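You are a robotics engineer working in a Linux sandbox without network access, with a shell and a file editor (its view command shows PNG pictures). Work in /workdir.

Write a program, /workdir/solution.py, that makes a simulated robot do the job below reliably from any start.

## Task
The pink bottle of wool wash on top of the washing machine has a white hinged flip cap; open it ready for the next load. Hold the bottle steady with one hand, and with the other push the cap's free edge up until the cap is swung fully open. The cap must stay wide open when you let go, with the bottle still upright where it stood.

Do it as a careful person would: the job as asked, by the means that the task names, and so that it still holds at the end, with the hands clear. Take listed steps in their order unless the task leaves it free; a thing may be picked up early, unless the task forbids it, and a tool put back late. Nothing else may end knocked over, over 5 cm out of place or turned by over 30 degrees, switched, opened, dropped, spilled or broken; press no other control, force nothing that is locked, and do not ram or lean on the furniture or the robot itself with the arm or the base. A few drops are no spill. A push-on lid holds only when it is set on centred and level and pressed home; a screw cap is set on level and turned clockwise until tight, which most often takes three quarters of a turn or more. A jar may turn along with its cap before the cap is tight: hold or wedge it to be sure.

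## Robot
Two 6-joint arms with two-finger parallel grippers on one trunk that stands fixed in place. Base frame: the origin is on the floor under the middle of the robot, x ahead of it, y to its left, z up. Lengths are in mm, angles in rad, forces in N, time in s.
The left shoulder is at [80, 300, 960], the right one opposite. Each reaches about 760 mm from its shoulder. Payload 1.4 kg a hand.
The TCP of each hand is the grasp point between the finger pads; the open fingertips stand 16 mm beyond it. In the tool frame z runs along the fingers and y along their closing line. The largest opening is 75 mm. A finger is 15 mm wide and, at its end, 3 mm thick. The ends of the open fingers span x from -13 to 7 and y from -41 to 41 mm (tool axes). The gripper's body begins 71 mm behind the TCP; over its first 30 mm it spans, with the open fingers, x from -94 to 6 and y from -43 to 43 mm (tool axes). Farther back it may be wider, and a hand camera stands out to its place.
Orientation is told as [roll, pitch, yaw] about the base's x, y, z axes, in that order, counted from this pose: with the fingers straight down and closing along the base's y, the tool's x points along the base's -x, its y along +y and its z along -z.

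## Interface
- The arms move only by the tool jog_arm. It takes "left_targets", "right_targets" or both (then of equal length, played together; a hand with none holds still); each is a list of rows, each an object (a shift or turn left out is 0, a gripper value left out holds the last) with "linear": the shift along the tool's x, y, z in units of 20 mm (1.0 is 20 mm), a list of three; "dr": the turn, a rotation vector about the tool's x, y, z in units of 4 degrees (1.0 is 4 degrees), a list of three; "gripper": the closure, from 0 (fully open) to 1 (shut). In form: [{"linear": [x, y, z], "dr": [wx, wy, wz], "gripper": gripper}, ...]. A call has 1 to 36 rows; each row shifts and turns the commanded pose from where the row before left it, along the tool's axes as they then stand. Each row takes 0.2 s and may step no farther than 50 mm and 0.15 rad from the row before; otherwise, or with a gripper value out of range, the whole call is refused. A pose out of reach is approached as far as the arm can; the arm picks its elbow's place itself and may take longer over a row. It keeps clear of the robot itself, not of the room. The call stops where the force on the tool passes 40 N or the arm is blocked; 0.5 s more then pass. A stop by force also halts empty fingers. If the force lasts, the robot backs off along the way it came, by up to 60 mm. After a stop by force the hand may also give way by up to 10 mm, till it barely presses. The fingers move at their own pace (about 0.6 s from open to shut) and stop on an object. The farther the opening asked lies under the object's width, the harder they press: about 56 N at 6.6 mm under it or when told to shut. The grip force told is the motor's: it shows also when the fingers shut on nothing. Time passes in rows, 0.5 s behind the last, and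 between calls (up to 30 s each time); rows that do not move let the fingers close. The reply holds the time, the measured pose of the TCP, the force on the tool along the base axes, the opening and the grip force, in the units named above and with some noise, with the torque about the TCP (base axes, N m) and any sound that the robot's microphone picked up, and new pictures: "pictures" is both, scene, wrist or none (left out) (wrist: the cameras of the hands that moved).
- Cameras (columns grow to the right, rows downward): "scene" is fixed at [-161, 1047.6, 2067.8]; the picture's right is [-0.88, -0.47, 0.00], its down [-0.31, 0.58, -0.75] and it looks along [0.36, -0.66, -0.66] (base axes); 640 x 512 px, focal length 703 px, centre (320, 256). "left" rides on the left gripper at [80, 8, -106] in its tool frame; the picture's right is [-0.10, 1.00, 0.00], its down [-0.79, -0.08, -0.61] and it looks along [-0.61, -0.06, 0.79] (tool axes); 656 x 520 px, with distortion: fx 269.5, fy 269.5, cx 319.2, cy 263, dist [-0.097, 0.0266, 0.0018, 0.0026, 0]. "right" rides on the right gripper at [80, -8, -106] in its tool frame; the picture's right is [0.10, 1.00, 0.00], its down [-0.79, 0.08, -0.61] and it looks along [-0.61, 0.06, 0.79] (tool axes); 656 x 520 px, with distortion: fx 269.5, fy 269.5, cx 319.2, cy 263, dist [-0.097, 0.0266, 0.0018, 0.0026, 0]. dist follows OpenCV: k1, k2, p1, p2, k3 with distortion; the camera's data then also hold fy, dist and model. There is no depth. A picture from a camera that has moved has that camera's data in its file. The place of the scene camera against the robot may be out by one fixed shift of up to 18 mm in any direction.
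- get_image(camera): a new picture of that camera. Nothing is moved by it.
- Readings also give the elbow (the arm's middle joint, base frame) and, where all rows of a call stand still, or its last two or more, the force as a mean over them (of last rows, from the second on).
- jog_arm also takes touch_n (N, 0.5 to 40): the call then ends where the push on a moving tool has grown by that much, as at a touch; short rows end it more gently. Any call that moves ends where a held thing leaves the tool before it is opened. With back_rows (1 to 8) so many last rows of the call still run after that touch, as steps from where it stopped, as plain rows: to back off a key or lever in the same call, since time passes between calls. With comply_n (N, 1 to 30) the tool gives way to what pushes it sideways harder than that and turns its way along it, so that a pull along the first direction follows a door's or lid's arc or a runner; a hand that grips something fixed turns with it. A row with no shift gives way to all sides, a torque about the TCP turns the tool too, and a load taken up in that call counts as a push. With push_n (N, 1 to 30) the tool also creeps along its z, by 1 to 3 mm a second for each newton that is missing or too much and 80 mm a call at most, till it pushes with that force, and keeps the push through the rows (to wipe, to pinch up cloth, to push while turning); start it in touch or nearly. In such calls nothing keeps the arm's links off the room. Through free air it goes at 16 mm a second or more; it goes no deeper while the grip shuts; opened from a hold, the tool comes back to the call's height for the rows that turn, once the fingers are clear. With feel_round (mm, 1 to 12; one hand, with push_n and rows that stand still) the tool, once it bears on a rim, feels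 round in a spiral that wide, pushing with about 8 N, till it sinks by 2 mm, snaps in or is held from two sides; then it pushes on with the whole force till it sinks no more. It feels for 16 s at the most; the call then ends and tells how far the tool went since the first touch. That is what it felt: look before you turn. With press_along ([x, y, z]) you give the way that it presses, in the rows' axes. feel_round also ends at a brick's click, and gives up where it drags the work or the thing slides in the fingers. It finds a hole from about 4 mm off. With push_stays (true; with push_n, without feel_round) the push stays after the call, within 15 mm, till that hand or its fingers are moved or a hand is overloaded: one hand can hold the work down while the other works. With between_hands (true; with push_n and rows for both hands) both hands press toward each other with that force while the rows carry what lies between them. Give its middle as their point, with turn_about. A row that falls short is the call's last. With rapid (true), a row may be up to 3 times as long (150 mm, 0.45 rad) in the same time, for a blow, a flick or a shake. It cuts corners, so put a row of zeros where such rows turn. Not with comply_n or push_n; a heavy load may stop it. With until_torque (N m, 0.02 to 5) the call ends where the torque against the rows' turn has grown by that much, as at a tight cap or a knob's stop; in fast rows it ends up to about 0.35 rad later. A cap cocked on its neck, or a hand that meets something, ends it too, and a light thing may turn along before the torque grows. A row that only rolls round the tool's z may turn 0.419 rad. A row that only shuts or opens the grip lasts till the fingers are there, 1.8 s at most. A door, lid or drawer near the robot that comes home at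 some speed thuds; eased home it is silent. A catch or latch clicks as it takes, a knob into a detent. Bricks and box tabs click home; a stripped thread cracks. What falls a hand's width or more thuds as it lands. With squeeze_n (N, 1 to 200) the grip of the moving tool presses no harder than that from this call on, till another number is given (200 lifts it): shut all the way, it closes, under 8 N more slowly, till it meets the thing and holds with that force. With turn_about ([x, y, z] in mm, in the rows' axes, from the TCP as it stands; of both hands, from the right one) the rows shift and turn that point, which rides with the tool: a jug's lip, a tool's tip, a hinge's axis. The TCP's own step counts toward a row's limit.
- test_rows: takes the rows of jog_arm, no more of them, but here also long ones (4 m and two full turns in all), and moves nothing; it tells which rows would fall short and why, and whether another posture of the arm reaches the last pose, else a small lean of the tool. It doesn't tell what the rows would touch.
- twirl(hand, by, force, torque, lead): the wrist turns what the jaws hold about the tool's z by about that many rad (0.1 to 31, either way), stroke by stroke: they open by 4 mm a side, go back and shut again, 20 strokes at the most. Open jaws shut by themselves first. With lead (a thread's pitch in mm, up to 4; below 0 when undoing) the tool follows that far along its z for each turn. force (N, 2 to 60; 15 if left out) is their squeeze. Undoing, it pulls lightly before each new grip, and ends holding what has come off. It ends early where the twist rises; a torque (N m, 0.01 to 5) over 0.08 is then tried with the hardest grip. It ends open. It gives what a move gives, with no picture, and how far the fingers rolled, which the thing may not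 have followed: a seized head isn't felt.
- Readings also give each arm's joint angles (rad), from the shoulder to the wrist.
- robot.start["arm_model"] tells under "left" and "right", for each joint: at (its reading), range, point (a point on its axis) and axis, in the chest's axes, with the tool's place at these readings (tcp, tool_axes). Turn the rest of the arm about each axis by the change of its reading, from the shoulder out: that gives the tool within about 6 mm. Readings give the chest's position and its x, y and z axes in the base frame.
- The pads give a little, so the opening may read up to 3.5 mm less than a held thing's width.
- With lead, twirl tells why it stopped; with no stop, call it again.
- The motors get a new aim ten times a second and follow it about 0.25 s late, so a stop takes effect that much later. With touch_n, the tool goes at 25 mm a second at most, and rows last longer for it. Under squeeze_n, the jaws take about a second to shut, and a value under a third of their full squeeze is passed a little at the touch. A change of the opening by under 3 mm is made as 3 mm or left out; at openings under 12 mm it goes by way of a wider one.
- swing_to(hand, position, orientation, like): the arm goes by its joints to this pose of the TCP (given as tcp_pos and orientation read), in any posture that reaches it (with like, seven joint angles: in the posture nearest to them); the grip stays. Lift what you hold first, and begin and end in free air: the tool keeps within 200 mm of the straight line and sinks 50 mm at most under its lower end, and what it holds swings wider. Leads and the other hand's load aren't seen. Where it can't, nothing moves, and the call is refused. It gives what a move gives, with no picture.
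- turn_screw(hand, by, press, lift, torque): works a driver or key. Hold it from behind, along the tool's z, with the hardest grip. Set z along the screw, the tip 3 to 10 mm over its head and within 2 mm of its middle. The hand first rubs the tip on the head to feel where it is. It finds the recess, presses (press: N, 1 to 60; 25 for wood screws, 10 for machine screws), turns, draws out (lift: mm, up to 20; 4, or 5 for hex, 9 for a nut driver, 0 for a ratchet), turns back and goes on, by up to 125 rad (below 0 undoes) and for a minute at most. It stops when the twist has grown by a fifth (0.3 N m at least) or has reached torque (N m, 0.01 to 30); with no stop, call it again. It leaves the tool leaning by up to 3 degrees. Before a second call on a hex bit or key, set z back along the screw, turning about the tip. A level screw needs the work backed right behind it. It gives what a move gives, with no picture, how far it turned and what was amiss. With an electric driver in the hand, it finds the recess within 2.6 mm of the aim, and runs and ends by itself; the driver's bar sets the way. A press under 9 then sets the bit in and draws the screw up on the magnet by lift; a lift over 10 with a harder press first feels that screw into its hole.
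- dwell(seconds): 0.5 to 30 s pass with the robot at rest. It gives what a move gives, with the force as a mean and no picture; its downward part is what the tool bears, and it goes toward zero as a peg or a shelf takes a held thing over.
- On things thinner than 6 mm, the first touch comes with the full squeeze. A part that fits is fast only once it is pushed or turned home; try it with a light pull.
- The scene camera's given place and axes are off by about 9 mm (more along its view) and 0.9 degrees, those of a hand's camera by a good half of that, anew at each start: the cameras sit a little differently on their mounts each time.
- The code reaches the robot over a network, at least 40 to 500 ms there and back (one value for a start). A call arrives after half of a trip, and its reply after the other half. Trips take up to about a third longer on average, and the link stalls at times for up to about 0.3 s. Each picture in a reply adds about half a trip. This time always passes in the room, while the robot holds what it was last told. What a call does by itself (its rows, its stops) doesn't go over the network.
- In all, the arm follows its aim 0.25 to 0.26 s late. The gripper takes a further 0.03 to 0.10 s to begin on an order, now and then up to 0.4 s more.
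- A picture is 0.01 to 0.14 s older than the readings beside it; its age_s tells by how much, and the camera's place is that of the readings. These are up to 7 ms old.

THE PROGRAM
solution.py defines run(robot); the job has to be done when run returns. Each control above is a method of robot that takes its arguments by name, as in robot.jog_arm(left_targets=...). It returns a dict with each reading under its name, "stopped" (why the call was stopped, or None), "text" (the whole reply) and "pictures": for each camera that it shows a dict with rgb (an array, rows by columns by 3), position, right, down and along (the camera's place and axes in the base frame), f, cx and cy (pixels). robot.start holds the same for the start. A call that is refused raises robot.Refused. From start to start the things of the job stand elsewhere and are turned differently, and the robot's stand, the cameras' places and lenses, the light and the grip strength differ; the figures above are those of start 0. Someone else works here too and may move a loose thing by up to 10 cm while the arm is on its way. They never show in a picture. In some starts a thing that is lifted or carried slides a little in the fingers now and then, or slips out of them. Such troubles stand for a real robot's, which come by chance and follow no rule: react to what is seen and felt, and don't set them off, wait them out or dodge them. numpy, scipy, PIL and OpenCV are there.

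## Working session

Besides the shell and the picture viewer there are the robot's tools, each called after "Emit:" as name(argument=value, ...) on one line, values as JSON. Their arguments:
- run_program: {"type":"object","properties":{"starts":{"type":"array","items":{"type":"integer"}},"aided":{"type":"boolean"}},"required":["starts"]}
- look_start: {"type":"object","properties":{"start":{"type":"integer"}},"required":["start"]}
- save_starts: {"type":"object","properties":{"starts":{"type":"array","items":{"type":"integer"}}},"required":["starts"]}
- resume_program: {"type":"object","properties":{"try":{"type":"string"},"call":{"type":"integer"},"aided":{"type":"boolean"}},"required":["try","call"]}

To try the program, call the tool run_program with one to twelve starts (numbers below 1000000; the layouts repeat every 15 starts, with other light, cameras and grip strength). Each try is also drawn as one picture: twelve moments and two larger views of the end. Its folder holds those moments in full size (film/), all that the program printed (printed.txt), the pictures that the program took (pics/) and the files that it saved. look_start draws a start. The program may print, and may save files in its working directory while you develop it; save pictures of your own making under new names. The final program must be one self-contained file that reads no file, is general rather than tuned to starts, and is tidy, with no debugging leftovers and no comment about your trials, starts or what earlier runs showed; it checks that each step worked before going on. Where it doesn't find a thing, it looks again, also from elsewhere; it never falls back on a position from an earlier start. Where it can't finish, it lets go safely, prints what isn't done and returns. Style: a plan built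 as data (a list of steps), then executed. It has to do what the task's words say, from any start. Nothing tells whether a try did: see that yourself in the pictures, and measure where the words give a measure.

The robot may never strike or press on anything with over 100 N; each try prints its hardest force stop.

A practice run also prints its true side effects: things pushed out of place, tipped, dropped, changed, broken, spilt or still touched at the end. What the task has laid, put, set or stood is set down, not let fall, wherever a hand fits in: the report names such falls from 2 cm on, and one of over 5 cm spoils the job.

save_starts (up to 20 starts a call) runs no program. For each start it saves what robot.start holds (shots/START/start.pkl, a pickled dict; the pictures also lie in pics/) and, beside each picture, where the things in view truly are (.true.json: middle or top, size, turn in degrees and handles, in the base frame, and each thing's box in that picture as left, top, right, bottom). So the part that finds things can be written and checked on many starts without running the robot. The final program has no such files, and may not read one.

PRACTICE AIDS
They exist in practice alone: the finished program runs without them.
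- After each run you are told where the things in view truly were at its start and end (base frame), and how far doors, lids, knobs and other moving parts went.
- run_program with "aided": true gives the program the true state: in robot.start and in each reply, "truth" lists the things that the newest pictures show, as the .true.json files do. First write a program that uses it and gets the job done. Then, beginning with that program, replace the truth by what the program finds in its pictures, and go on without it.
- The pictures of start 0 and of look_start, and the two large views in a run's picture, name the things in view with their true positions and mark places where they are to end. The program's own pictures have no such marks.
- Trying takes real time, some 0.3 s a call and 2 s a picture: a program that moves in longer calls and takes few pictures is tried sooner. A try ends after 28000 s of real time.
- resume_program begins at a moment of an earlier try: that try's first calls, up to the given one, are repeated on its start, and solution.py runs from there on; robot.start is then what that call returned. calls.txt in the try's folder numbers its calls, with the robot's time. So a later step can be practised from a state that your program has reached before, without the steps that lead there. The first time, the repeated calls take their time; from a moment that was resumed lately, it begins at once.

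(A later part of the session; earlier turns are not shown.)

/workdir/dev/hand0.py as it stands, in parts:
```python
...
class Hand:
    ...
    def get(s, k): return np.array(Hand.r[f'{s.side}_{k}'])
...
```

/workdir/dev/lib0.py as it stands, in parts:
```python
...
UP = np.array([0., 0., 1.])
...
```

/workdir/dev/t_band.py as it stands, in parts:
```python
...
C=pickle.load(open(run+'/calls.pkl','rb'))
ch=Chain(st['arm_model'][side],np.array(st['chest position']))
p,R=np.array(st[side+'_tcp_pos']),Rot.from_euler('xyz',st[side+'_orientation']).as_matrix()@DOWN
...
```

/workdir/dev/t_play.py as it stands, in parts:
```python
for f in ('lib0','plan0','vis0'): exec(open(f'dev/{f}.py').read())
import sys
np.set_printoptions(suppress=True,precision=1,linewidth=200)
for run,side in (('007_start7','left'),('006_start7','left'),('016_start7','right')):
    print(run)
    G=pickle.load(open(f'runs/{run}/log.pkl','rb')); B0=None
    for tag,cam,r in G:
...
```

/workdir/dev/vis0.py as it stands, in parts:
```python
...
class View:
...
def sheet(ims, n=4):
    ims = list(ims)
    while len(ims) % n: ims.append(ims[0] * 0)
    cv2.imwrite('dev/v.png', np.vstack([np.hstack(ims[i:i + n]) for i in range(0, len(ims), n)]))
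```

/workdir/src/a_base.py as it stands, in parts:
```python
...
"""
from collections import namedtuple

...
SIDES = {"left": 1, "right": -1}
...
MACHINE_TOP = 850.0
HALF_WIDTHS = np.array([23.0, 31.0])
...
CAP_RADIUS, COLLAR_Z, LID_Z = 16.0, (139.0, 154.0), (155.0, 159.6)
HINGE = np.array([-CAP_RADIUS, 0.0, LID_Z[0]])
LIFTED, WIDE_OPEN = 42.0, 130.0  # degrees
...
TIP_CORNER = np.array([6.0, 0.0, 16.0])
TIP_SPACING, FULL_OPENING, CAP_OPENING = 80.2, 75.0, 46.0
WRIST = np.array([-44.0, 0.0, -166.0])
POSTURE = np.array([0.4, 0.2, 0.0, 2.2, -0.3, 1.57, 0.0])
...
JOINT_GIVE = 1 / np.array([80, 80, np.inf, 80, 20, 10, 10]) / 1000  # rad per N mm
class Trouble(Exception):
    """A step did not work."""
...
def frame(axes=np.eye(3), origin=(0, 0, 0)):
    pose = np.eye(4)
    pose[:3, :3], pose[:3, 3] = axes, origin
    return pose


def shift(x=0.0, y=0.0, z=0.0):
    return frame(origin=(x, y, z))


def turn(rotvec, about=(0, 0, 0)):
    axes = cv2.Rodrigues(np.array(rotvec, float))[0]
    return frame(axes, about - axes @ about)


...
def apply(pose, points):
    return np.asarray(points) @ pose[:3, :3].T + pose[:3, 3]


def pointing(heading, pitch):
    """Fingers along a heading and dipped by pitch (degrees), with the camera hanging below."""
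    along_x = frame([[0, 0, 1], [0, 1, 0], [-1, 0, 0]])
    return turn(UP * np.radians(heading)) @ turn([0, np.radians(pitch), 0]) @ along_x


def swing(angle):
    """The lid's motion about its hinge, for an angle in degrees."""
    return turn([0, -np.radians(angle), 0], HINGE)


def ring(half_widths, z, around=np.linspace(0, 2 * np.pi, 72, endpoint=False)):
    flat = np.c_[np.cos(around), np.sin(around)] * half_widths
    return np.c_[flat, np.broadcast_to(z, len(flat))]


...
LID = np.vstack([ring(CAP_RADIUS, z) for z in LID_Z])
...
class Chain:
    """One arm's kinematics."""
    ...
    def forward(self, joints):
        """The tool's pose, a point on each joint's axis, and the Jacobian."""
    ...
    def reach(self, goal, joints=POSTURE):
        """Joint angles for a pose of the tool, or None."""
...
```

```bash
cd /workdir; cat > dev/t_look.py <<'E'
import pickle,glob,sys,numpy as np,cv2
ims=[]
for k in map(int,sys.argv[1:]):
    log=pickle.load(open(glob.glob(f'runs/01[89]_start{k}')[0]+'/log.pkl','rb'))
    for tag,cam,r in log[2:5]:
        a=cv2.resize(r['pictures'][cam]['rgb'][:,:,::-1].copy(),(328,260),interpolation=cv2.INTER_AREA); cv2.putText(a,f'{k} {cam}',(5,20),0,0.6,(0,255,255),2); ims.append(a)
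n=6
while len(ims)%n: ims.append(ims[0]*0)
cv2.imwrite('dev/v.png',np.vstack([np.hstack(ims[i:i+n]) for i in range(0,len(ims),n)]))
E
python dev/t_look.py 0 1 3 5 8 10 11 12
```

```text
(no output)
```

View /workdir/dev/v.png

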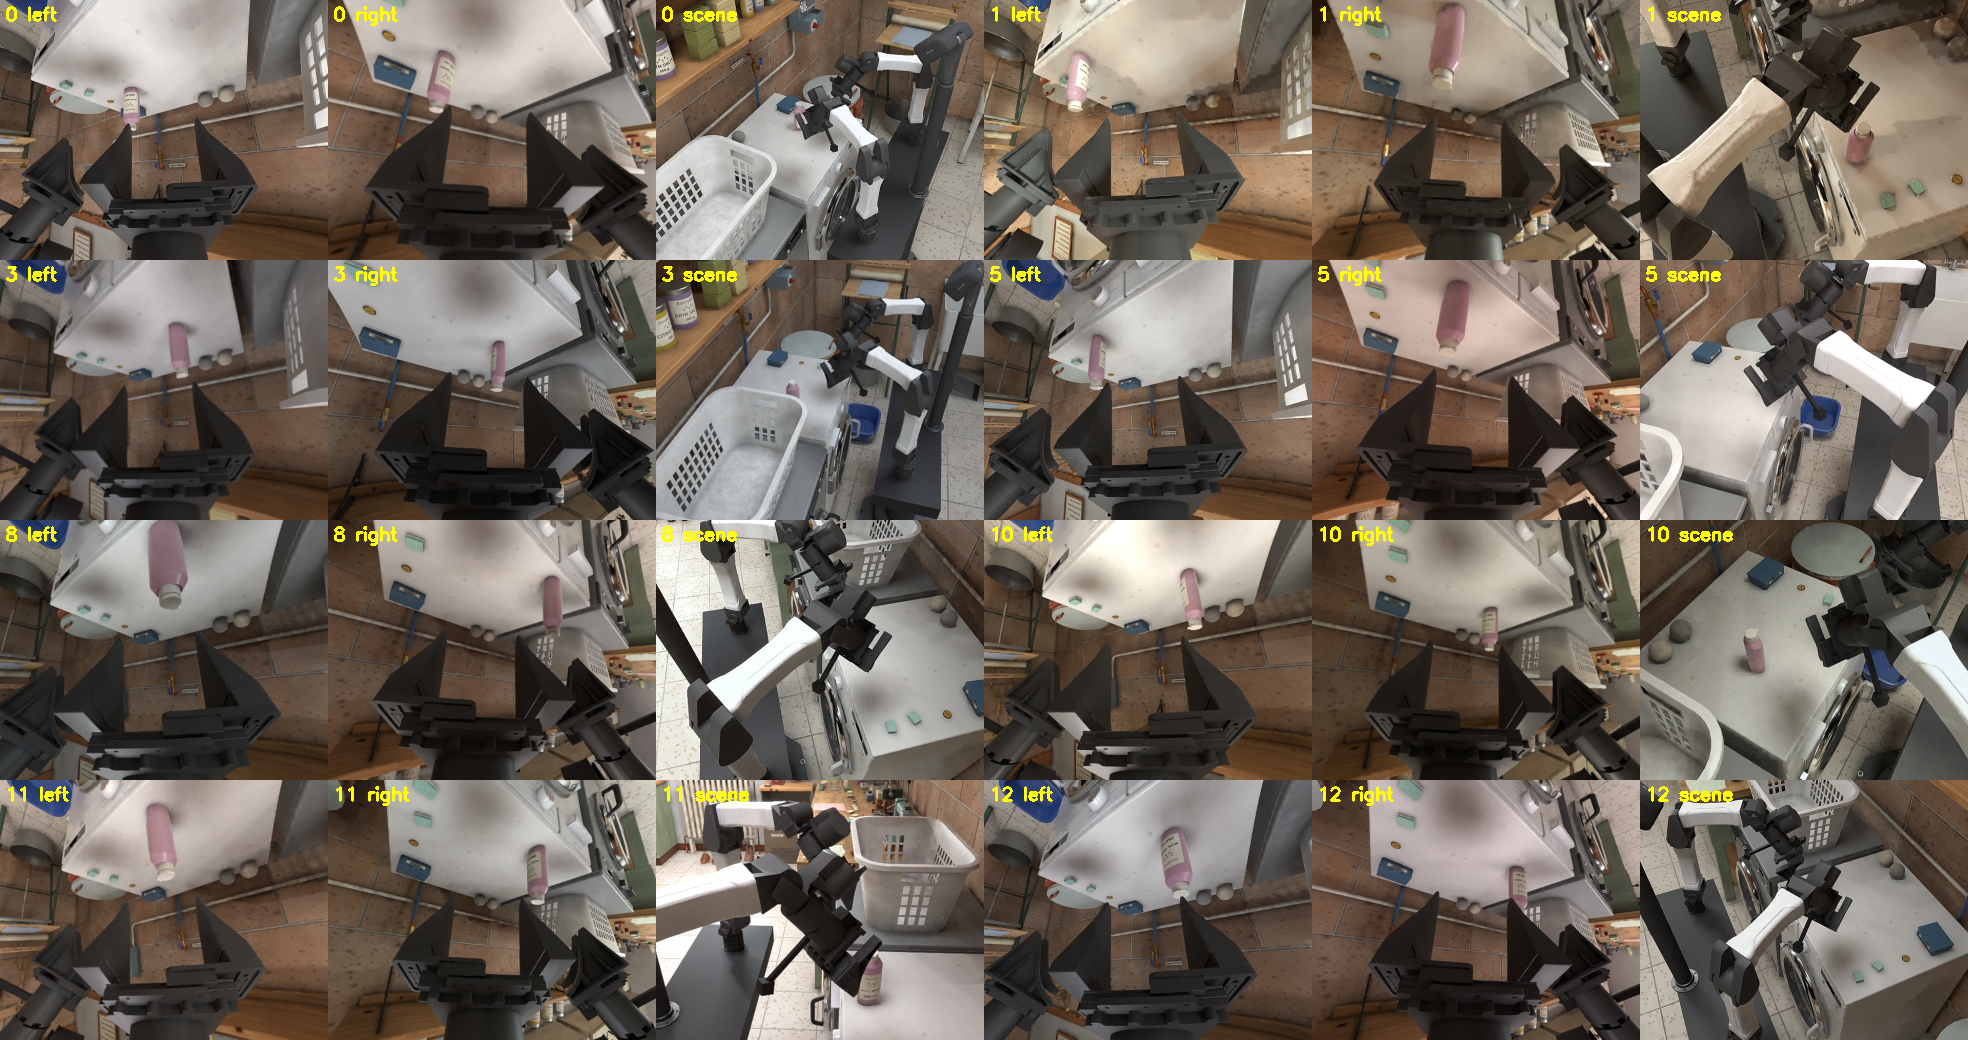

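```bash
cd /workdir; cat > dev/t_pk.py <<'E'
import glob
for f in ('lib0','vis0'): exec(open(f'dev/{f}.py').read())
ims=[]
for k in range(15):
    log=pickle.load(open(glob.glob(f'runs/01[89]_start{k}')[0]+'/log.pkl','rb'))
    for tag,cam,r in log[2:4]:
        v=View(r['pictures'][cam]); a=np.dstack([v.lum*0.3,v.lum*0.3,np.maximum(v.lum*0.3,v.pink*255)]).astype(np.uint8)
        a=cv2.resize(a,(262,208),interpolation=cv2.INTER_AREA); cv2.putText(a,f'{k} {cam}',(5,200),0,0.5,(0,255,255),1); ims.append(a)
sheet(ims,6)
E
python dev/t_pk.py
```

```text
(no output)
```

View /workdir/dev/v.png

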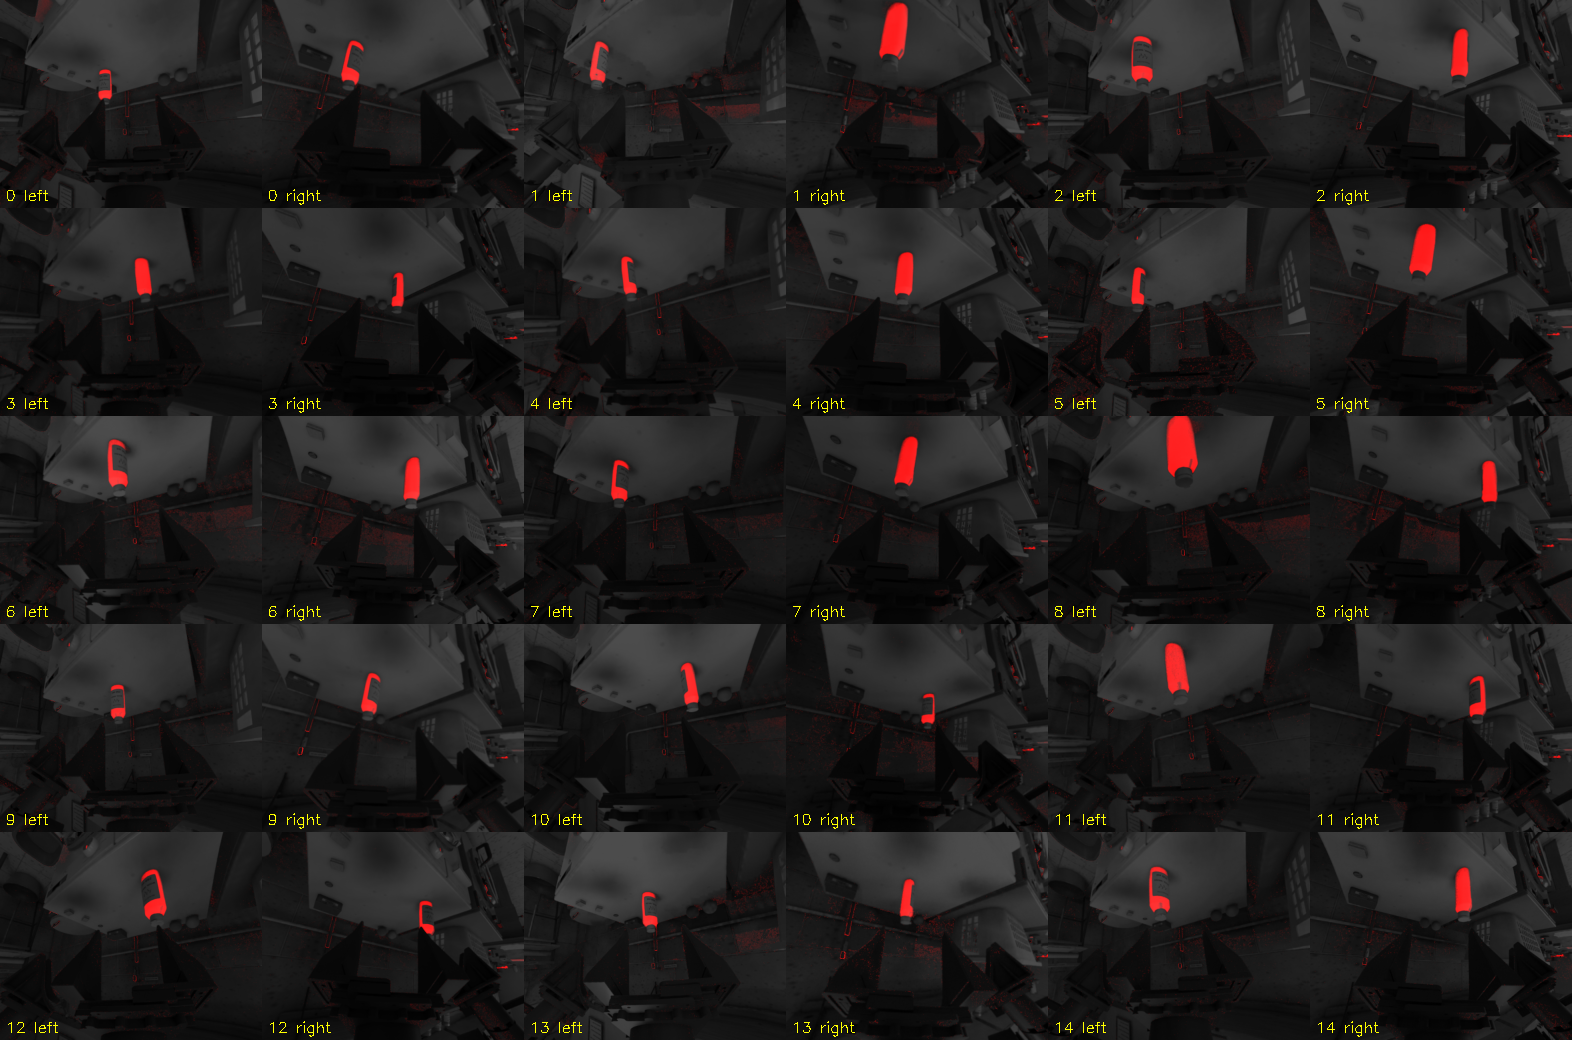

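```bash
cd /workdir; cat > dev/t_col.py <<'E'
import glob
for f in ('lib0','vis0'): exec(open(f'dev/{f}.py').read())
ims=[]
V=[]
for k in (0,1,3,5,6,8,10,13):
    log=pickle.load(open(glob.glob(f'runs/01[89]_start{k}')[0]+'/log.pkl','rb'))
    V+=[(f'{k} {cam}',r['pictures'][cam]) for tag,cam,r in log[2:4]]
for run,idx in (('017_start9',(2,3,4,7)),('016_start7',(2,3,4,6))):
    log=pickle.load(open(f'runs/{run}/log.pkl','rb')); V+=[(f'{run[:3]} {i}',log[i][2]['pictures'][log[i][1]]) for i in idx]
for name,pic in V:
    s=cv2.GaussianBlur(pic['rgb'].astype(np.float32),(0,0),0.8); l=np.log(s+8); a=l[...,0]-l[...,1]; b=l[...,2]-l[...,1]; lum=s.mean(2)
    br=lum>np.percentile(lum,60); k=lum>0.25*np.median(lum[br])
    H=np.histogram2d(b[k],a[k],bins=260,range=[[-0.65,0.65],[-0.4,0.9]])[0][::-1]
    im=cv2.applyColorMap((np.log1p(H)*45).clip(0,255).astype(np.uint8),cv2.COLORMAP_INFERNO)
    cv2.line(im,(80,0),(80,260),(90,90,90)); cv2.line(im,(0,130),(260,130),(90,90,90))
    top=(lum>np.percentile(lum,75))&(s.max(2)<250); top[170:]=0
    cv2.circle(im,(int(80+200*np.median(a[top])),int(130-200*np.median(b[top]))),3,(0,255,0))
    cv2.putText(im,name,(5,15),0,0.5,(0,255,255),1); ims.append(im)
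sheet(ims,6)
E
python dev/t_col.py
```

```text
(no output)
```

View /workdir/dev/v.png

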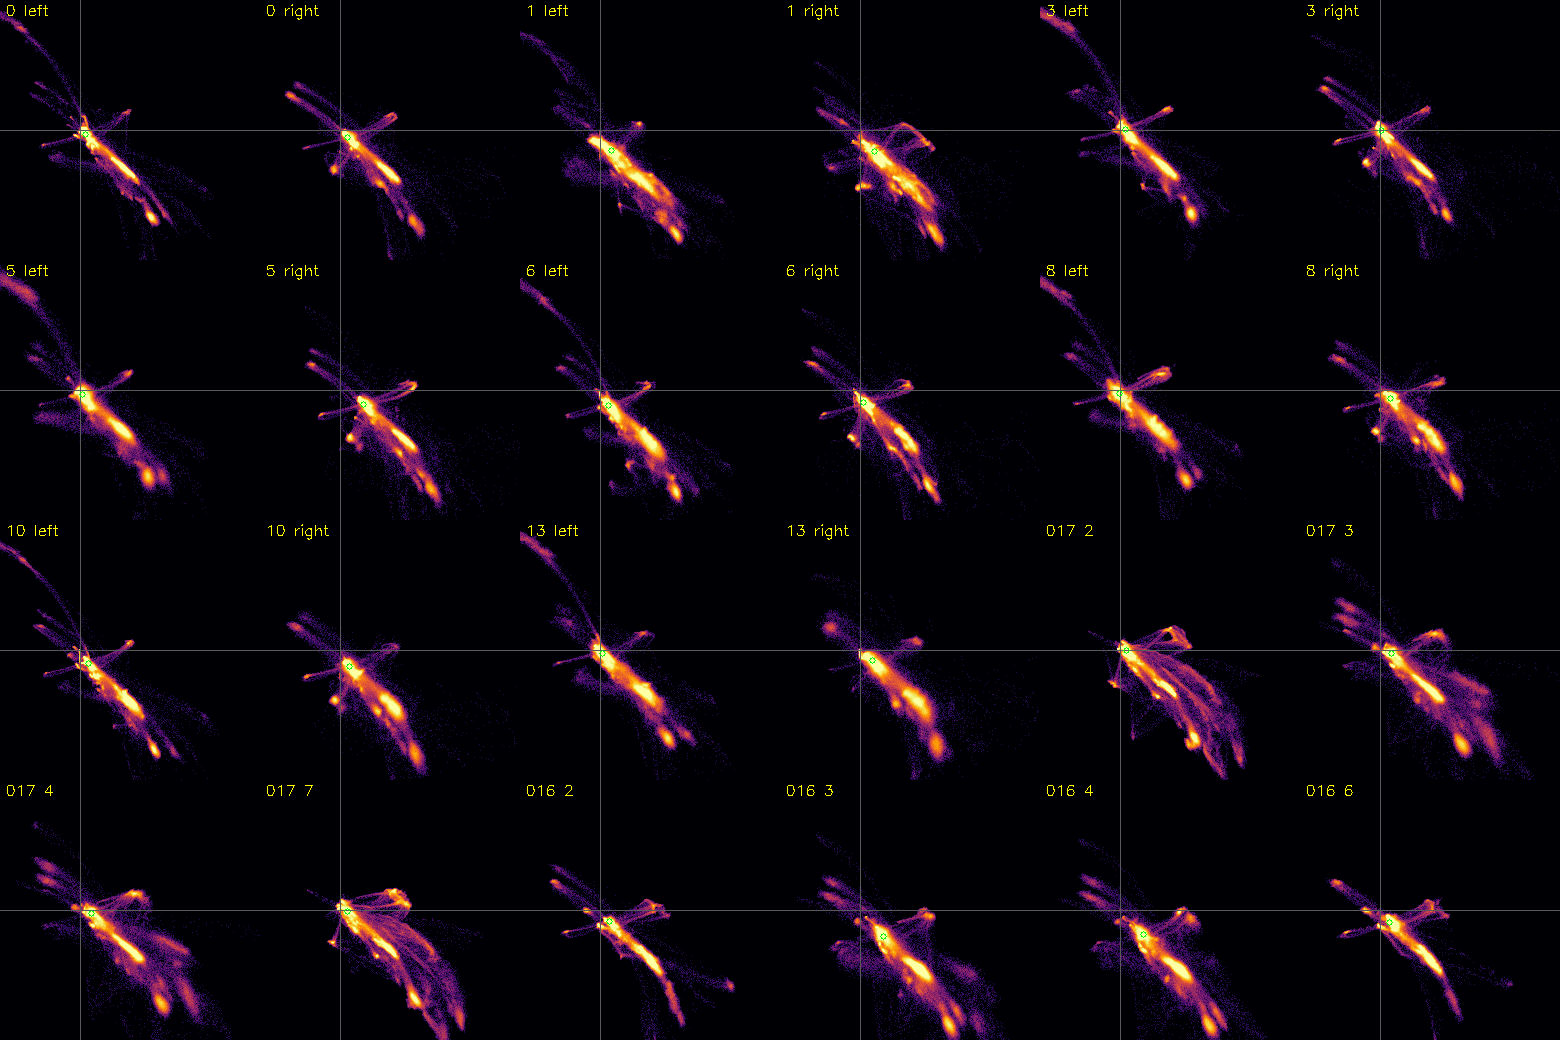

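```bash
cd /workdir; cat > src/b_vision.py <<'E'

# ---------------------------------------------------------------- seeing

PINK, LABEL, CAP = 1, 2, 3
FIT_PIVOT = np.array([0.0, 0.0, 130.0])


class View:
    """A hand camera's picture, with how pink each pixel is beside the machine's white top."""

    def __init__(self, picture, eye_error):
        self.eye = picture["position"] + eye_error
        axes = [picture[name] for name in ("right", "down", "along")]
        self.axes = Rotation.from_matrix(axes).as_matrix()
        self.lens = np.array([[picture["f"], 0, picture["cx"]],
                              [0, picture.get("fy", picture["f"]), picture["cy"]], [0, 0, 1]])
        self.distortion = np.array(picture.get("dist", np.zeros(5)), float)
        self.rgb = cv2.GaussianBlur(picture["rgb"].astype(np.float32), (0, 0), 0.8)

        logs, grey = np.log(self.rgb + 8), self.rgb.mean(2)
        machine = (grey > np.percentile(grey, 75)) & (self.rgb.max(2) < 250)
        machine[len(grey) // 3:] = False
        if machine.any():
            logs -= np.median(logs[machine] - logs[machine][:, 1:2], axis=0)
        red, blue = logs[..., 0] - logs[..., 1], logs[..., 2] - logs[..., 1]
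        self.bright = grey / np.float32(np.percentile(grey, 80))
        self.pink = np.clip((blue + 0.7 * red) / 0.22, 0, 1)
        self.pink *= (red > 0.03) & (red - blue < 0.42) & (self.bright > 0.2)

    def flatten(self, points):
        local = (points - self.eye) @ self.axes.T
        return local[:, :2] / np.maximum(local[:, 2:], 1)

    def project(self, points):
        x, y = self.flatten(points).clip(-2, 2).T
        k1, k2, p1, p2, k3 = self.distortion
        r2 = x * x + y * y
        k = 1 + r2 * (k1 + r2 * (k2 + r2 * k3)) + 2 * p1 * y + 2 * p2 * x
        return np.c_[x * k + p2 * r2, y * k + p1 * r2] @ self.lens[:2, :2] + self.lens[:2, 2]

    def ray(self, pixel):
        flat = cv2.undistortPoints(np.array([[pixel]], float), self.lens, self.distortion)
        return np.r_[flat.ravel(), 1] @ self.axes


def peek(image, pixels, how=cv2.INTER_LINEAR):
    return cv2.remap(image, pixels.astype(np.float32), None, how, borderMode=cv2.BORDER_REPLICATE)


def silhouette(view, bottle, points):
    flat = view.flatten(apply(bottle, points)).astype(np.float32) * 1000
    return points[cv2.convexHull(flat, returnPoints=False).ravel()]


def outlines(view, bottle, lid_shut):
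    """The bottle's parts from back to front, as (kind, outline in the bottle's frame)."""
    eye = apply(inv(bottle), view.eye)
    body = [(PINK, silhouette(view, bottle, BODY))]
    around = np.linspace(-LABEL_SPAN, LABEL_SPAN, 41)
    around = around[ring(1 / HALF_WIDTHS, 0, around) @ eye > 0.97]
    if len(around) > 1:
        rows = np.array([ring(HALF_WIDTHS * np.interp(z, PROFILE_Z, PROFILE_SCALE) + 0.85, z, around)
                         for z in np.linspace(*LABEL_Z, 8)])
        body.append((LABEL, np.vstack([rows[0], rows[1:-1, -1], rows[-1, ::-1], rows[-2:0:-1, 0]])))
    pieces = [np.vstack([COLLAR, LID]), TAB] if lid_shut else [COLLAR]
    cap = [(CAP, silhouette(view, bottle, piece)) for piece in pieces]
    return body + cap if eye[2] > COLLAR_Z[0] else cap + body


def paint(view, bottle, parts):
    image = np.zeros(view.pink.shape, np.uint8)
    for kind, outline in parts:
        corners = np.round(view.project(apply(bottle, outline)) * 8).astype(np.int32)
        cv2.fillPoly(image, [corners], kind, shift=3)
    return image


def along_outline(view, bottle, outline, spacing):
    """Evenly spaced points of an outline, with their pixels and outward normals."""
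    outline = np.vstack([outline, outline[:1]])
    corners = view.project(apply(bottle, outline))
    sides = np.diff(corners, axis=0)
    lengths = norm(sides, axis=1) + 1e-9
    starts = np.r_[0, np.cumsum(lengths)]
    at = np.arange(0.5, starts[-1], spacing)
    points = np.transpose([np.interp(at, starts, column) for column in outline.T])
    sense = np.sign(cv2.contourArea(corners.astype(np.float32), True))
    normals = sense * sides[:, ::-1] * [1, -1] / lengths[:, None]
    return points, view.project(apply(bottle, points)), normals[np.searchsorted(starts, at) - 1]


def across(pixels, normals, offsets):
    return pixels[:, None] + normals[:, None] * np.reshape(offsets, (-1, 1))


def visible_edges(view, bottle, lid_shut):
    """Points of the edges that should show: place, pixel, normal, and which way pink ends."""
    parts = outlines(view, bottle, lid_shut)
    painted, behind, found = paint(view, bottle, parts), [0], []
    for kind, outline in parts:
        points, pixels, normals = along_outline(view, bottle, outline, 2 if kind == CAP else 3)
        if len(points):
            inside, outside = peek(painted, across(pixels, normals, [-1.8, 2.2]), cv2.INTER_NEAREST).T
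            keep = (inside == kind) & (outside != kind) & np.isin(outside, behind)
            keep &= ((pixels > 3) & (pixels < np.array(painted.shape[::-1]) - 4)).all(1)
            pink_ends = (inside == PINK) * 1 - (outside == PINK)
            found.append([a[keep] for a in (points, pixels, normals, pink_ends)])
        behind.append(kind)
    if sum(len(part[0]) for part in found) < 20:
        raise Trouble("the bottle is out of the picture")
    return [np.concatenate(column) for column in zip(*found)]


def find_edges(view, pixels, normals, pink_ends, window):
    """How far along each normal the picture has such an edge, and whether it has one."""
    offsets = np.arange(-window - 2, window + 2.01, 0.5)
    lines = across(pixels, normals, offsets)
    colour, pink, offsets = peek(view.rgb, lines), peek(view.pink, lines), offsets[4:-4]
    slope = norm(colour[:, 6:-2] - colour[:, 2:-6], axis=2)
    before, after, way = pink[:, :-8], pink[:, 8:], pink_ends[:, None]
    suits = np.where(way != 0, np.clip(((before - after) * way - 0.25) / 0.3, 0, 1),
                     np.maximum(before, after) < 0.5)
    score = (slope * suits * np.exp(-0.5 * (offsets / window) ** 2))[:, 1:-1]
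    score *= (slope[:, 1:-1] >= slope[:, :-2]) & (slope[:, 1:-1] > slope[:, 2:])
    best, rows = score.argmax(1) + 1, np.arange(len(pixels))
    a, b, c = (slope[rows, best + k] for k in (-1, 0, 1))
    exact = offsets[best] + 0.25 * (a - c) / np.minimum(a - 2 * b + c, -1e-6)
    return exact, score.max(1) > np.where(pink_ends != 0, 6, 14)


def fit_edges(view, guess, doubt, lid_shut=True, windows=(14, 10, 6, 4, 3, 2.5)):
    """The pose that puts the bottle's edges on the picture's; doubt is the guess's, mm and rad."""
    def varied(change):
        return shift(*change[:3]) @ turn(change[3:], apply(guess, FIT_PIVOT)) @ guess

    def misses(change):
        off = view.project(apply(varied(change), points)) - pixels
        return np.r_[((off * normals).sum(1) - offsets)[good], change / doubt]

    change = np.zeros(6)
    for window in windows:
        points, pixels, normals, pink_ends = visible_edges(view, varied(change), lid_shut)
        offsets, good = find_edges(view, pixels, normals, pink_ends, window)
        good &= (pink_ends != 0) | (window < 5)
        change = least_squares(misses, change, loss="cauchy", f_scale=window / 4,
                               x_scale=doubt, max_nfev=12).x
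    return varied(change)


def pink_patches(view):
    """Masks of the picture's pink patches, the largest first."""
    pink = cv2.morphologyEx(np.uint8(view.pink > 0.6), cv2.MORPH_OPEN, np.ones((3, 3)))
    _, labels, stats, _ = cv2.connectedComponentsWithStats(pink)
    areas = stats[1:, cv2.CC_STAT_AREA]
    masks = [labels == i + 1 for i in np.argsort(-areas)[:6] if areas[i] > 25]
    return [mask for mask in masks if np.percentile(view.pink[mask], 75) > 0.8]


def middle(mask):
    moments = cv2.moments(cv2.convexHull(cv2.findNonZero(np.uint8(mask))))
    return np.array([moments["m10"], moments["m01"]]) / max(moments["m00"], 1)


def centre_on_pink(view, guess):
    """The guess, moved across the line of sight until it covers the pink patches near it."""
    waist = apply(guess, UP * 70)
    scale = view.lens[0, 0] / norm(waist - view.eye)
    patches = [mask for mask in pink_patches(view) if mask.sum() > 60 * scale ** 2
               and norm(np.cross(waist - view.eye, (ray := view.ray(middle(mask))))) < 125 * norm(ray)]
    if not patches:
        raise Trouble("no bottle shows where it should be")
    seen = view.ray(middle(np.any(patches, axis=0)))
    for _ in range(3):
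        drawn = paint(view, guess, outlines(view, guess, True)) == PINK
        if not drawn.any():
            raise Trouble("the bottle is out of the picture")
        guess = shift(*((waist - view.eye) @ view.axes[2] * (seen - view.ray(middle(drawn))))) @ guess
    return guess


def likeness(view, bottle):
    """Overlap, 0 to 1, of the pink that should show and the pink that does; fingers don't count."""
    painted = paint(view, bottle, outlines(view, bottle, True))
    near = cv2.dilate(painted, np.ones((15, 15))) > 0
    seen = view.pink[near] > 0.5
    drawn = (painted[near] == PINK) & (seen | (view.bright[near] > 0.45))
    return (seen & drawn).sum() / max((seen | drawn).sum(), 0.5 * (painted == PINK).sum(), 1)


def standing(x, y, facing):
    return shift(x, y, MACHINE_TOP) @ turn(UP * facing)


def facing_of(bottle):
    return np.arctan2(bottle[1, 0], bottle[0, 0])


def search_view(view, facings):
    """For each way the bottle may face, its best pose in this view and how well that matches."""
    for patch in pink_patches(view):
        ray = view.ray(middle(patch))
        x, y, _ = view.eye + ray * (MACHINE_TOP + 70 - view.eye[2]) / min(ray[2], -1e-3)
        if not (300 < x < 900 and abs(y) < 400):
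            continue
        try:
            ray = apply(centre_on_pink(view, standing(x, y, 0)), UP * 70) - view.eye
            x, y, _ = view.eye + ray * (MACHINE_TOP + 70 - view.eye[2]) / ray[2]
            poses = [fit_edges(view, centre_on_pink(view, standing(x, y, facing)),
                               (40, 40, 12, 0.05, 0.05, 0.003), windows=(10, 6, 4, 2.5))
                     for facing in facings]
        except Trouble:
            continue
        scores = np.array([likeness(view, pose) for pose in poses])
        if scores.max() > 0.65:
            return poses, scores
    raise Trouble("the pink bottle is not in sight")


def find_bottle(views):
    """The bottle's pose as each view has it, facing the way that suits them all."""
    results = [search_view(view, np.radians(np.arange(0, 360, 10))) for view in views]
    best = sum(scores for _, scores in results).argmax()
    return [fit_edges(view, poses[best], (20, 20, 12, 0.05, 0.05, 0.1), windows=(4, 3, 2.5))
            for view, (poses, _) in zip(views, results)]


def find_fingertip(bright, near, outward):
    """The pixel of a dark finger's tip, which points up in the picture."""
    grid = np.mgrid[-26:27, -26:27].reshape(2, -1).T[:, None] + np.round(near)
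    down = np.arange(4.0, 22.0, 2.0)

    def mean(x, y):
        return peek(bright, grid + np.c_[np.multiply(x, outward), y]).mean(1)

    def edge(start, way, low, high):
        steps = np.arange(low, high, 0.1)
        a, b = (map_coordinates(bright, (start + np.outer(steps + d, way)).T[::-1]) for d in (-0.7, 0.7))
        return steps[(b - a).argmax()]

    inside = np.maximum(mean(0.3 * down - 1, down), mean([0, 0], [3, 4]))
    around = [mean(5.5 + 0.8 * down, down), mean(-6.5 - 0.25 * down, down), mean([-2, 0, 2], [-3] * 3)]
    tip = grid[(np.min(around, 0) + 0.3 * np.mean(around, 0) - 1.3 * inside).argmax(), 0]
    for _ in range(2):
        tip[1] -= edge(tip, [0, -1], -3, 3)
        tip[0] += (edge(tip + [0, 2.5], [1, 0], 0, 7) - edge(tip + [0, 2.5], [-1, 0], 0, 7)) / 2
    return tip

E
cat > dev/t_find.py <<'E'
import glob,pickle,time,sys
for f in ('a_base','b_vision'): exec(open(f'src/{f}.py').read())
np.set_printoptions(suppress=True,precision=1,linewidth=200); cv2.setNumThreads(1)
LAY=[((605,-130),154),((450,-133),67),((454,-35),118),((595,47),-67),((536,-68),72),((500,-103),54),((479,18),102),((491,-84),90),((433,116),-10),((585,-73),154),((614,119),-113),((464,81),-80),((516,133),-162),((591,-23),118),((470,22),112)]
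def f(k):
    log=pickle.load(open(glob.glob(f'runs/01[89]_start{k}')[0]+'/log.pkl','rb')); V=[]
    for tag,cam,r in log[2:4]:
        R=Rotation.from_euler('xyz',r['reading'][cam+'_orientation']).as_matrix()@FINGERS_DOWN
        V.append(View(r['pictures'][cam],R@r['shift']))
    t=time.time(); B=find_bottle(V); t=time.time()-t; s=f'{k:2d} {t:.1f}s '
    for v,b in zip(V,B): s+=f"| {b[:3,3]-np.r_[LAY[k][0],850]} tilt {np.degrees(b[:2,2])} yaw {(np.degrees(facing_of(b))-LAY[k][1]+180)%360-180:.1f} {likeness(v,b):.2f} "
    sc=sum(search_view(v,np.radians(LAY[k][1]+np.arange(0,360,30)))[1] for v in V)
    return s+str((sc*50).round().astype(int))
from multiprocessing import Pool
for s in Pool().map(f,range(15)): print(s)
E
OMP_NUM_THREADS=1 python dev/t_find.py
```

```text
 0 3.2s | [  2.7 -16.3  -2.6] tilt [0.2 0.1] yaw -2.3 0.91 | [-7.1  3.1  6.3] tilt [-1.  -1.3] yaw -1.0 0.90 [90 66 55 48 43 48 48 46 44 49 57 71]
 1 3.8s | [ -4.3   9.7 -24.3] tilt [-0.4 -4.4] yaw -5.6 0.93 | [15.2  4.1 -2.2] tilt [0.4 0.5] yaw -0.9 0.95 [94 76 58 48 40 53 60 67 72 73 76 84]
 2 6.2s | [-2.3 -1.3  5.1] tilt [1.1 1.8] yaw 1.4 0.90 | [ 2.6 30.   6.5] tilt [ 1.1 -2.7] yaw 0.3 0.94 [92 73 56 43 38 47 58 67 63 63 67 78]
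 3 6.1s | [ 9.7  3.8 -3.4] tilt [ 0.3 -0.1] yaw 0.7 0.94 | [ 6.3  9.8 20.6] tilt [-2.5 -1. ] yaw 1.6 0.93 [92 85 78 76 73 68 61 51 38 47 59 75]
 4 3.6s | [-16.2  -6.  -14.4] tilt [5.9 2.1] yaw 0.0 0.94 | [ 7.9  8.  22.2] tilt [-3.4 -0.2] yaw 2.2 0.95 [94 78 58 48 40 47 61 67 72 75 77 83]
 5 3.6s | [  8.8 -17.3  17.5] tilt [-2.2  0.2] yaw -3.6 0.94 | [-11.1  -2.6  -8.4] tilt [ 1.7 -0.6] yaw 1.1 0.95 [94 76 62 49 42 48 62 68 73 75 80 86]
 6 5.8s | [ -3.5  16.  -17.6] tilt [ 3.7 -1.6] yaw 0.2 0.93 | [11.4 10.5  2. ] tilt [ 1.1 -1.6] yaw 0.4 0.94 [93 74 58 47 38 49 59 66 71 71 73 80]
 7 4.5s | [  2.1  16.4 -12.4] tilt [-0.3 -3.1] yaw -0.6 0.94 | [-1.3  7.4 -4.8] tilt [ 3.1 -2.4] yaw -2.5 0.95 [94 74 58 47 39 51 62 71 70 71 72 81]
 8 3.9s | [-0.1 -9.4  7.5] tilt [-1.   0.8] yaw -2.4 0.96 | [3.1 2.2 4.2] tilt [ 1.5 -3.7] yaw -1.2 0.92 [93 89 84 77 70 65 58 53 58 67 74 87]
 9 4.3s | [12.1  9.6 -5.2] tilt [ 1.6 -0.7] yaw 4.1 0.89 | [ 2.7  7.8 13.3] tilt [-0.5 -2.8] yaw -2.7 0.91 [89 68 54 46 42 48 49 47 46 48 57 71]
10 4.0s | [-2.  11.3 -7. ] tilt [ 1.3 -1.1] yaw 1.7 0.93 | [15.3 -3.1  3. ] tilt [-0.1 -0.4] yaw 0.1 0.86 [89 71 61 54 54 58 58 48 38 41 53 65]
11 3.9s | [  5.3 -11.8   1.3] tilt [0.8 3.1] yaw 3.0 0.94 | [11.9 17.8  7.9] tilt [-0.3 -2.1] yaw -0.4 0.91 [93 79 73 71 68 64 58 49 41 50 57 79]
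12 4.0s | [ 23.4 -26.9  33.6] tilt [-5.4  2.9] yaw -1.6 0.95 | [20.2 16.1 32.6] tilt [-3.3 -3.2] yaw -4.4 0.92 [92 65 55 48 43 50 51 50 44 49 57 70]
13 3.5s | [13.2 -4.3  6.4] tilt [-0.3  0.9] yaw 0.2 0.91 | [-10.7  -0.9 -10.1] tilt [1.8 0.3] yaw 1.8 0.92 [91 69 55 43 37 49 63 61 58 57 61 71]
14 3.5s | [  8.7 -16.    3.6] tilt [0.2 1.5] yaw -0.2 0.93 | [ 0.3  1.7 -0.1] tilt [-0.4  1.3] yaw 1.5 0.94 [93 72 59 45 38 49 58 66 69 68 71 79]
```

```bash
cd /workdir; cat > dev/t_level.py <<'E'
src=open('dev/t_find.py').read().split('def f(k)')[0]; exec(src)
def f(k):
    log=pickle.load(open(glob.glob(f'runs/01[89]_start{k}')[0]+'/log.pkl','rb')); V=[]; T=[]
    for tag,cam,r in log[2:4]:
        R=Rotation.from_euler('xyz',r['reading'][cam+'_orientation']).as_matrix()@FINGERS_DOWN
        V.append(View(r['pictures'][cam],R@r['shift'])); T.append(frame(R,r['reading'][cam+'_tcp_pos']))
    return find_bottle(V),T
from multiprocessing import Pool
D=Pool().map(f,range(15)); pickle.dump(D,open('dev/look.pkl','wb'))
for piv in ([0,0,50],[0,0,0],[-20,0,-80],[-44,0,-120],[-44,0,-166],[-44,0,-220]):
    E=np.array([[(turn(np.cross(b[:3,2],UP),apply(t,piv))@b)[:3,3]-np.r_[LAY[k][0],850] for b,t in zip(*D[k])] for k in range(15)])
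    print(piv,np.sqrt((E**2).mean((0,1))),abs(E).max((0,1)),'mean of two',np.sqrt((E.mean(1)**2).mean(0)),abs(E.mean(1)).max(0))
E=np.array([[b[:3,3]-np.r_[LAY[k][0],850] for b,t in zip(*D[k])] for k in range(15)]); print('raw',np.sqrt((E**2).mean((0,1))))
E
OMP_NUM_THREADS=1 python dev/t_level.py
```

```text
[0, 0, 50] [8.8 8.7 7.6] [17.9 20.5 22.8] mean of two [6.6 6.4 5.4] [13.1 12.9 17.3]
[0, 0, 0] [9.3 8.5 6.6] [18.9 18.7 19.7] mean of two [6.8 6.5 4.7] [14.7 12.6 14.6]
[-20, 0, -80] [10.7  8.7  5.6] [21.  19.1 16.3] mean of two [7.6 6.8 4. ] [17.8 12.1 11.6]
[-44, 0, -120] [11.8  9.2  5.5] [22.7 22.1 15.9] mean of two [8.3 7.2 3.9] [19.7 13.2 11.2]
[-44, 0, -166] [12.8  9.7  4.7] [26.3 24.4 12.9] mean of two [8.9 7.6 3.4] [21.2 14.2  8.7]
[-44, 0, -220] [14.  10.5  4.1] [30.4 27.2  9.6] mean of two [9.7 8.2 3. ] [22.9 15.2  6.2]
raw [10.  12.4 13.5]
```

```bash
cd /workdir; cat > src/c_plan.py <<'E'

# ---------------------------------------------------------------- choosing the grips

Grip = namedtuple("Grip", "side azimuth pitch cost balls")
Stations = namedtuple("Stations", "above beside work")


def holder_stations(grip):
    """The holding hand's poses on its way in, in the bottle's frame."""
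    def at(distance, height, pitch):
        return turn(UP * np.radians(grip.azimuth)) @ shift(distance, 0, height) @ pointing(180, pitch)
    return Stations(at(80, 205, 40), at(58, 112, grip.pitch + 3), at(9, 108, grip.pitch))


def opener_stations(grip):
    """The opening hand's poses on its way in; in the last the lid's rim lies between its pads."""
    def at(back, pitch):
        depth = 9.5 - 2.5 * np.cos(np.radians(pitch))
        return shift(z=LID_Z[1]) @ pointing(grip.azimuth + 180, pitch) @ shift(0.5, 0, -depth - back)
    return Stations(shift(z=12) @ at(80, max(grip.pitch, 40)), shift(z=8) @ at(36, grip.pitch),
                    at(0, grip.pitch))


def push_pose(grip, angle, lever, bite):
    """The open hand's pose that sets its front pad against the lid at this angle.

    The pad stands level with the spot that is lever mm from the hinge, bite mm past first touch.
    """
    pinch = opener_stations(grip).work
    pose = shift(*apply(swing(angle), HINGE + [lever, 0, 0]) - UP * LID_Z[1]) @ pinch
    lid = np.vstack([LID] + [ring(radius, LID_Z[0]) for radius in np.arange(CAP_RADIUS)])
    x, y, z = apply(inv(pose) @ swing(angle), lid).T
    on_pad = (x < TIP_CORNER[0]) & (z < TIP_CORNER[2]) & (z - x < TIP_CORNER.sum())
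    front = np.sign(pinch[0, 1])
    return pose @ shift(y=front * ((front * y[on_pad]).max() - bite - CAP_OPENING / 2))


def push_path(grip, start):
    """Poses that carry the free edge from the start angle to the stop; the pad rises ahead of it."""
    def lever(angle):
        return np.interp(angle, [0, 42, 55, 70, 130], [24, 24, 27, 28, 27])
    angles = np.linspace(start, WIDE_OPEN, 2 + int((WIDE_OPEN - start) / 16))
    bites = [0] + [1] * (len(angles) - 2) + [3]
    return ([push_pose(grip, start, lever(start), -5)]
            + [push_pose(grip, angle, lever(angle), bite) for angle, bite in zip(angles, bites)])


def beads(start, end, radii, count):
    return np.c_[np.linspace(start, end, count), np.linspace(*np.broadcast_to(radii, 2), count)]


def hand_balls(opening):
    """Balls (x, y, z, radius) that cover the hand and its camera, in the tool frame."""
    balls = [beads([-44, 0, -185], [-44, 0, -115], 32, 4), beads([0, 0, -115], [88, 0, -116], (8, 18), 5)]
    for x, z in ((-83, -60), (-63, -50), (-43, -28), (-22, -6), (0, 13)):
        thick = 4 + (13 - z) / 8
        balls.append(beads([x, -38, -81], [x, 38, -81], 13, 5))
        balls += [beads([x, s * (opening / 2 + thick - 1), z], [x, s * (opening / 2 + 14), -62],
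                        (thick, 14), 2 + (z + 62) // 10) for s in (-1, 1)]
    return np.vstack(balls)


def arm_balls(chain, joints, opening):
    pose, points, jacobian = chain.forward(joints)
    hand, wrist = hand_balls(opening), apply(pose, WRIST)
    motor = jacobian[3:, 5] * np.sign(jacobian[3:, 5] @ (points[5] - wrist))
    return np.vstack([np.c_[apply(pose, hand[:, :3]), hand[:, 3]], beads(points[3], points[4], (70, 42), 6),
                      beads(points[4], wrist, 40, 3), beads(wrist, wrist + 70 * motor, 38, 3)])


def gap(some, others):
    return (cdist(some[:, :3], others[:, :3]) - some[:, 3:] - others[:, 3]).min()


def top_gap(balls):
    return (balls[:, 2] - balls[:, 3]).min() - MACHINE_TOP


def dryer_gap(balls, bottle):
    """The distance from the space over the dryer to the left, where the basket stands."""
    short = np.array([385, max(260, bottle[1, 3] + 210)]) - balls[:, :2]
    return (norm(short.clip(min=0), axis=1) + short.max(1).clip(max=0) - balls[:, 3]).min()


def shortfall(value, wanted, unit):
    return (max(0, wanted - value) / unit) ** 2


def rate_grip(grip, chain, bottle, on_the_way, at_work):
    """The grip with its cost and the room it takes at work, or None where the arm can't do it."""
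    joints, margins, balls = POSTURE, [], []
    for pose, opening in on_the_way + at_work:
        joints = chain.reach(bottle @ pose, joints)
        if joints is None:
            return None
        margins.append(np.minimum(joints - chain.low, chain.high - joints)[JOINT_GIVE > 0].min())
        balls.append(arm_balls(chain, joints, opening))
    cost = (shortfall(np.degrees(min(margins)), 12, 4) + shortfall(top_gap(np.vstack(balls)), 30, 15)
            + shortfall(dryer_gap(np.vstack(balls), bottle), 25, 15))
    balls = np.vstack(balls[len(on_the_way):])
    balls[:, 3] += np.minimum(0.08 * norm(balls[:, :3] - apply(bottle, UP * 150), axis=1), 12)
    return grip._replace(cost=grip.cost + cost, balls=balls)


def choose_grips(chains, bottle):
    """The holding and the opening grip that suit the arms and leave each other room."""
    holds, opens = [], []
    for (side, chain), azimuth in product(chains.items(), range(0, 360, 10)):
        bearing = np.radians(azimuth) + facing_of(bottle)
        if np.cos(bearing - SIDES[side] * np.radians(140)) < -0.35:
            continue
        askew = abs(azimuth % 180 - 90)
        for pitch in (7, 13):
            grip = Grip(side, azimuth, pitch, min(askew, 45) / 90, None)
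            above, beside, work = holder_stations(grip)
            width = 2 * norm(HALF_WIDTHS * work[:2, 1])
            holds.append(rate_grip(grip, chain, bottle, [(above, FULL_OPENING), (beside, FULL_OPENING)],
                                   [(work, width)]))
        for pitch in range(5, 81, 15) if askew <= 40 else ():
            grip = Grip(side, azimuth, pitch, (askew / 25) ** 2, None)
            above, beside, work = opener_stations(grip)
            poses = [beside, work, swing(LIFTED / 2) @ work, swing(LIFTED) @ work,
                     push_pose(grip, WIDE_OPEN, 27, 3)]
            opens.append(rate_grip(grip, chain, bottle, [(above, FULL_OPENING)],
                                   [(pose, CAP_OPENING) for pose in poses]))

    pairs = [(a, b) for a, b in product(filter(None, holds), filter(None, opens)) if a.side != b.side]
    best, lowest = None, 25
    for hold, opening in sorted(pairs, key=lambda pair: pair[0].cost + pair[1].cost):
        if hold.cost + opening.cost >= lowest:
            break
        cost = hold.cost + opening.cost + shortfall(gap(hold.balls, opening.balls), 10, 5)
        if cost < lowest:
            best, lowest = (hold, opening), cost
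    if best is None:
        raise Trouble("the two hands can't both get at the bottle where it stands")
    return best


def choose_route(chain, joints, goal, bottle, other_arm):
    """Poses along a way to the goal that keeps off the bottle, the machines and the other arm."""
    column = beads(bottle[:3, 3], bottle[:3, 3] + UP * 150, 32, 6)

    def room(angles):
        balls = arm_balls(chain, angles, FULL_OPENING)
        return min(gap(balls, column) - 40, top_gap(balls) - 40, gap(balls, other_arm) - 35,
                   dryer_gap(balls, bottle) - 25, 0)

    end = chain.reach(goal)
    if end is None:
        raise Trouble("a place for the hand is out of reach")
    lifts = [shift(z=80), shift(x=-70, z=80)]
    exits = [[]] + [[chain.reach(lift @ chain.forward(joints)[0], joints)] for lift in lifts]
    entries = [[]] + [[chain.reach(lift @ goal, end)] for lift in lifts]
    routes = []
    for stops in ([joints] + a + b + [end] for a, b in product(exits, entries)):
        if all(stop is not None for stop in stops):
            way = np.vstack([np.linspace(a, b, int(abs(b - a).max() / 0.07) + 2)[1:]
                             for a, b in zip(stops, stops[1:])])
            routes.append((min(map(room, way)), way))
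    least, way = max(routes, key=lambda route: route[0] - 0.2 * len(route[1]))
    if least < min(room(joints), room(end)) - 20:
        raise Trouble("there is no clear way for the hand")
    return [chain.forward(angles)[0] for angles in way]

E
sed -i 's/^from collections import namedtuple/from collections import namedtuple\nfrom itertools import product/' src/a_base.py
cat > dev/t_plan2.py <<'E'
exec(open('dev/t_find.py').read().split('def f(k)')[0]); exec(open('src/c_plan.py').read())
st=pickle.load(open('shots/0/start.pkl','rb'))
chains={s:Chain(st['arm_model'][s],st['chest position']) for s in SIDES}
HOME={s:shift(280,g*250,1040)@pointing(0,85) for s,g in SIDES.items()}
def f(a):
    xy,tab=a; B=standing(*xy,np.radians(tab)); t=time.time()
    try: h,o=choose_grips(chains,B)
    except Trouble as e: return f'{xy} {tab} {e}'
    s=f'{xy} {tab} {time.time()-t:.0f}s H {h.side} {h.azimuth} {h.pitch} c{h.cost:.1f} O {o.azimuth} {o.pitch} c{o.cost:.1f} gap {gap(h.balls,o.balls):.0f} dry {dryer_gap(np.vstack([h.balls,o.balls]),B)+12:.0f}'
    try:
        ch,co=chains[h.side],chains[o.side]
        r1=choose_route(ch,ch.reach(HOME[h.side]),B@holder_stations(h).above,B,arm_balls(co,co.reach(HOME[o.side]),75))
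        r2=choose_route(co,co.reach(HOME[o.side]),B@opener_stations(o).above,B,arm_balls(ch,ch.reach(B@holder_stations(h).beside),75))
        s+=f' route {len(r1)} {len(r2)}'
    except Trouble as e: s+=str(e)
    return s
from multiprocessing import Pool
if len(sys.argv)>1:
    g=np.random.default_rng(int(sys.argv[2])); LAY=[((int(g.uniform(420,630)),int(g.uniform(-140,140))),int(g.uniform(-180,180))) for _ in range(int(sys.argv[1]))]
for s in Pool().map(f,LAY): print(s)
E
OMP_NUM_THREADS=1 python dev/t_plan2.py
```

```text
(605, -130) 154 the two hands can't both get at the bottle where it stands
(450, -133) 67 4s H left 20 7 c1.3 O 130 50 c2.6 gap 1 dry 89 route 17 8
(454, -35) 118 3s H left 340 7 c1.3 O 100 50 c0.2 gap 3 dry 52 route 18 8
(595, 47) -67 the two hands can't both get at the bottle where it stands
(536, -68) 72 3s H left 30 7 c1.3 O 130 35 c2.6 gap -7 dry 46 route 20 13
(500, -103) 54 the two hands can't both get at the bottle where it stands
(479, 18) 102 3s H left 20 7 c1.3 O 130 50 c2.6 gap 1 dry 50 route 14 10
(491, -84) 90 3s H left 10 7 c1.3 O 130 50 c2.6 gap 3 dry 67 route 15 7
(433, 116) -10 2s H right 280 7 c0.9 O 120 50 c2.1 gap 3 dry 33 route 15 16
(585, -73) 154 2s H left 330 7 c1.3 O 90 20 c0.0 gap -3 dry 62 route 13 15
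(614, 119) -113 the two hands can't both get at the bottle where it stands
(464, 81) -80 4s H right 350 7 c1.3 O 230 50 c2.6 gap 3 dry 28 route 16 14
(516, 133) -162 2s H right 60 7 c1.1 O 290 20 c1.8 gap -1 dry 9 route 19 12
(591, -23) 118 2s H left 0 7 c2.0 O 120 35 c1.4 gap 0 dry 27 route 13 14
(470, 22) 112 2s H left 10 7 c1.3 O 130 50 c2.6 gap 3 dry 48 route 14 11
```

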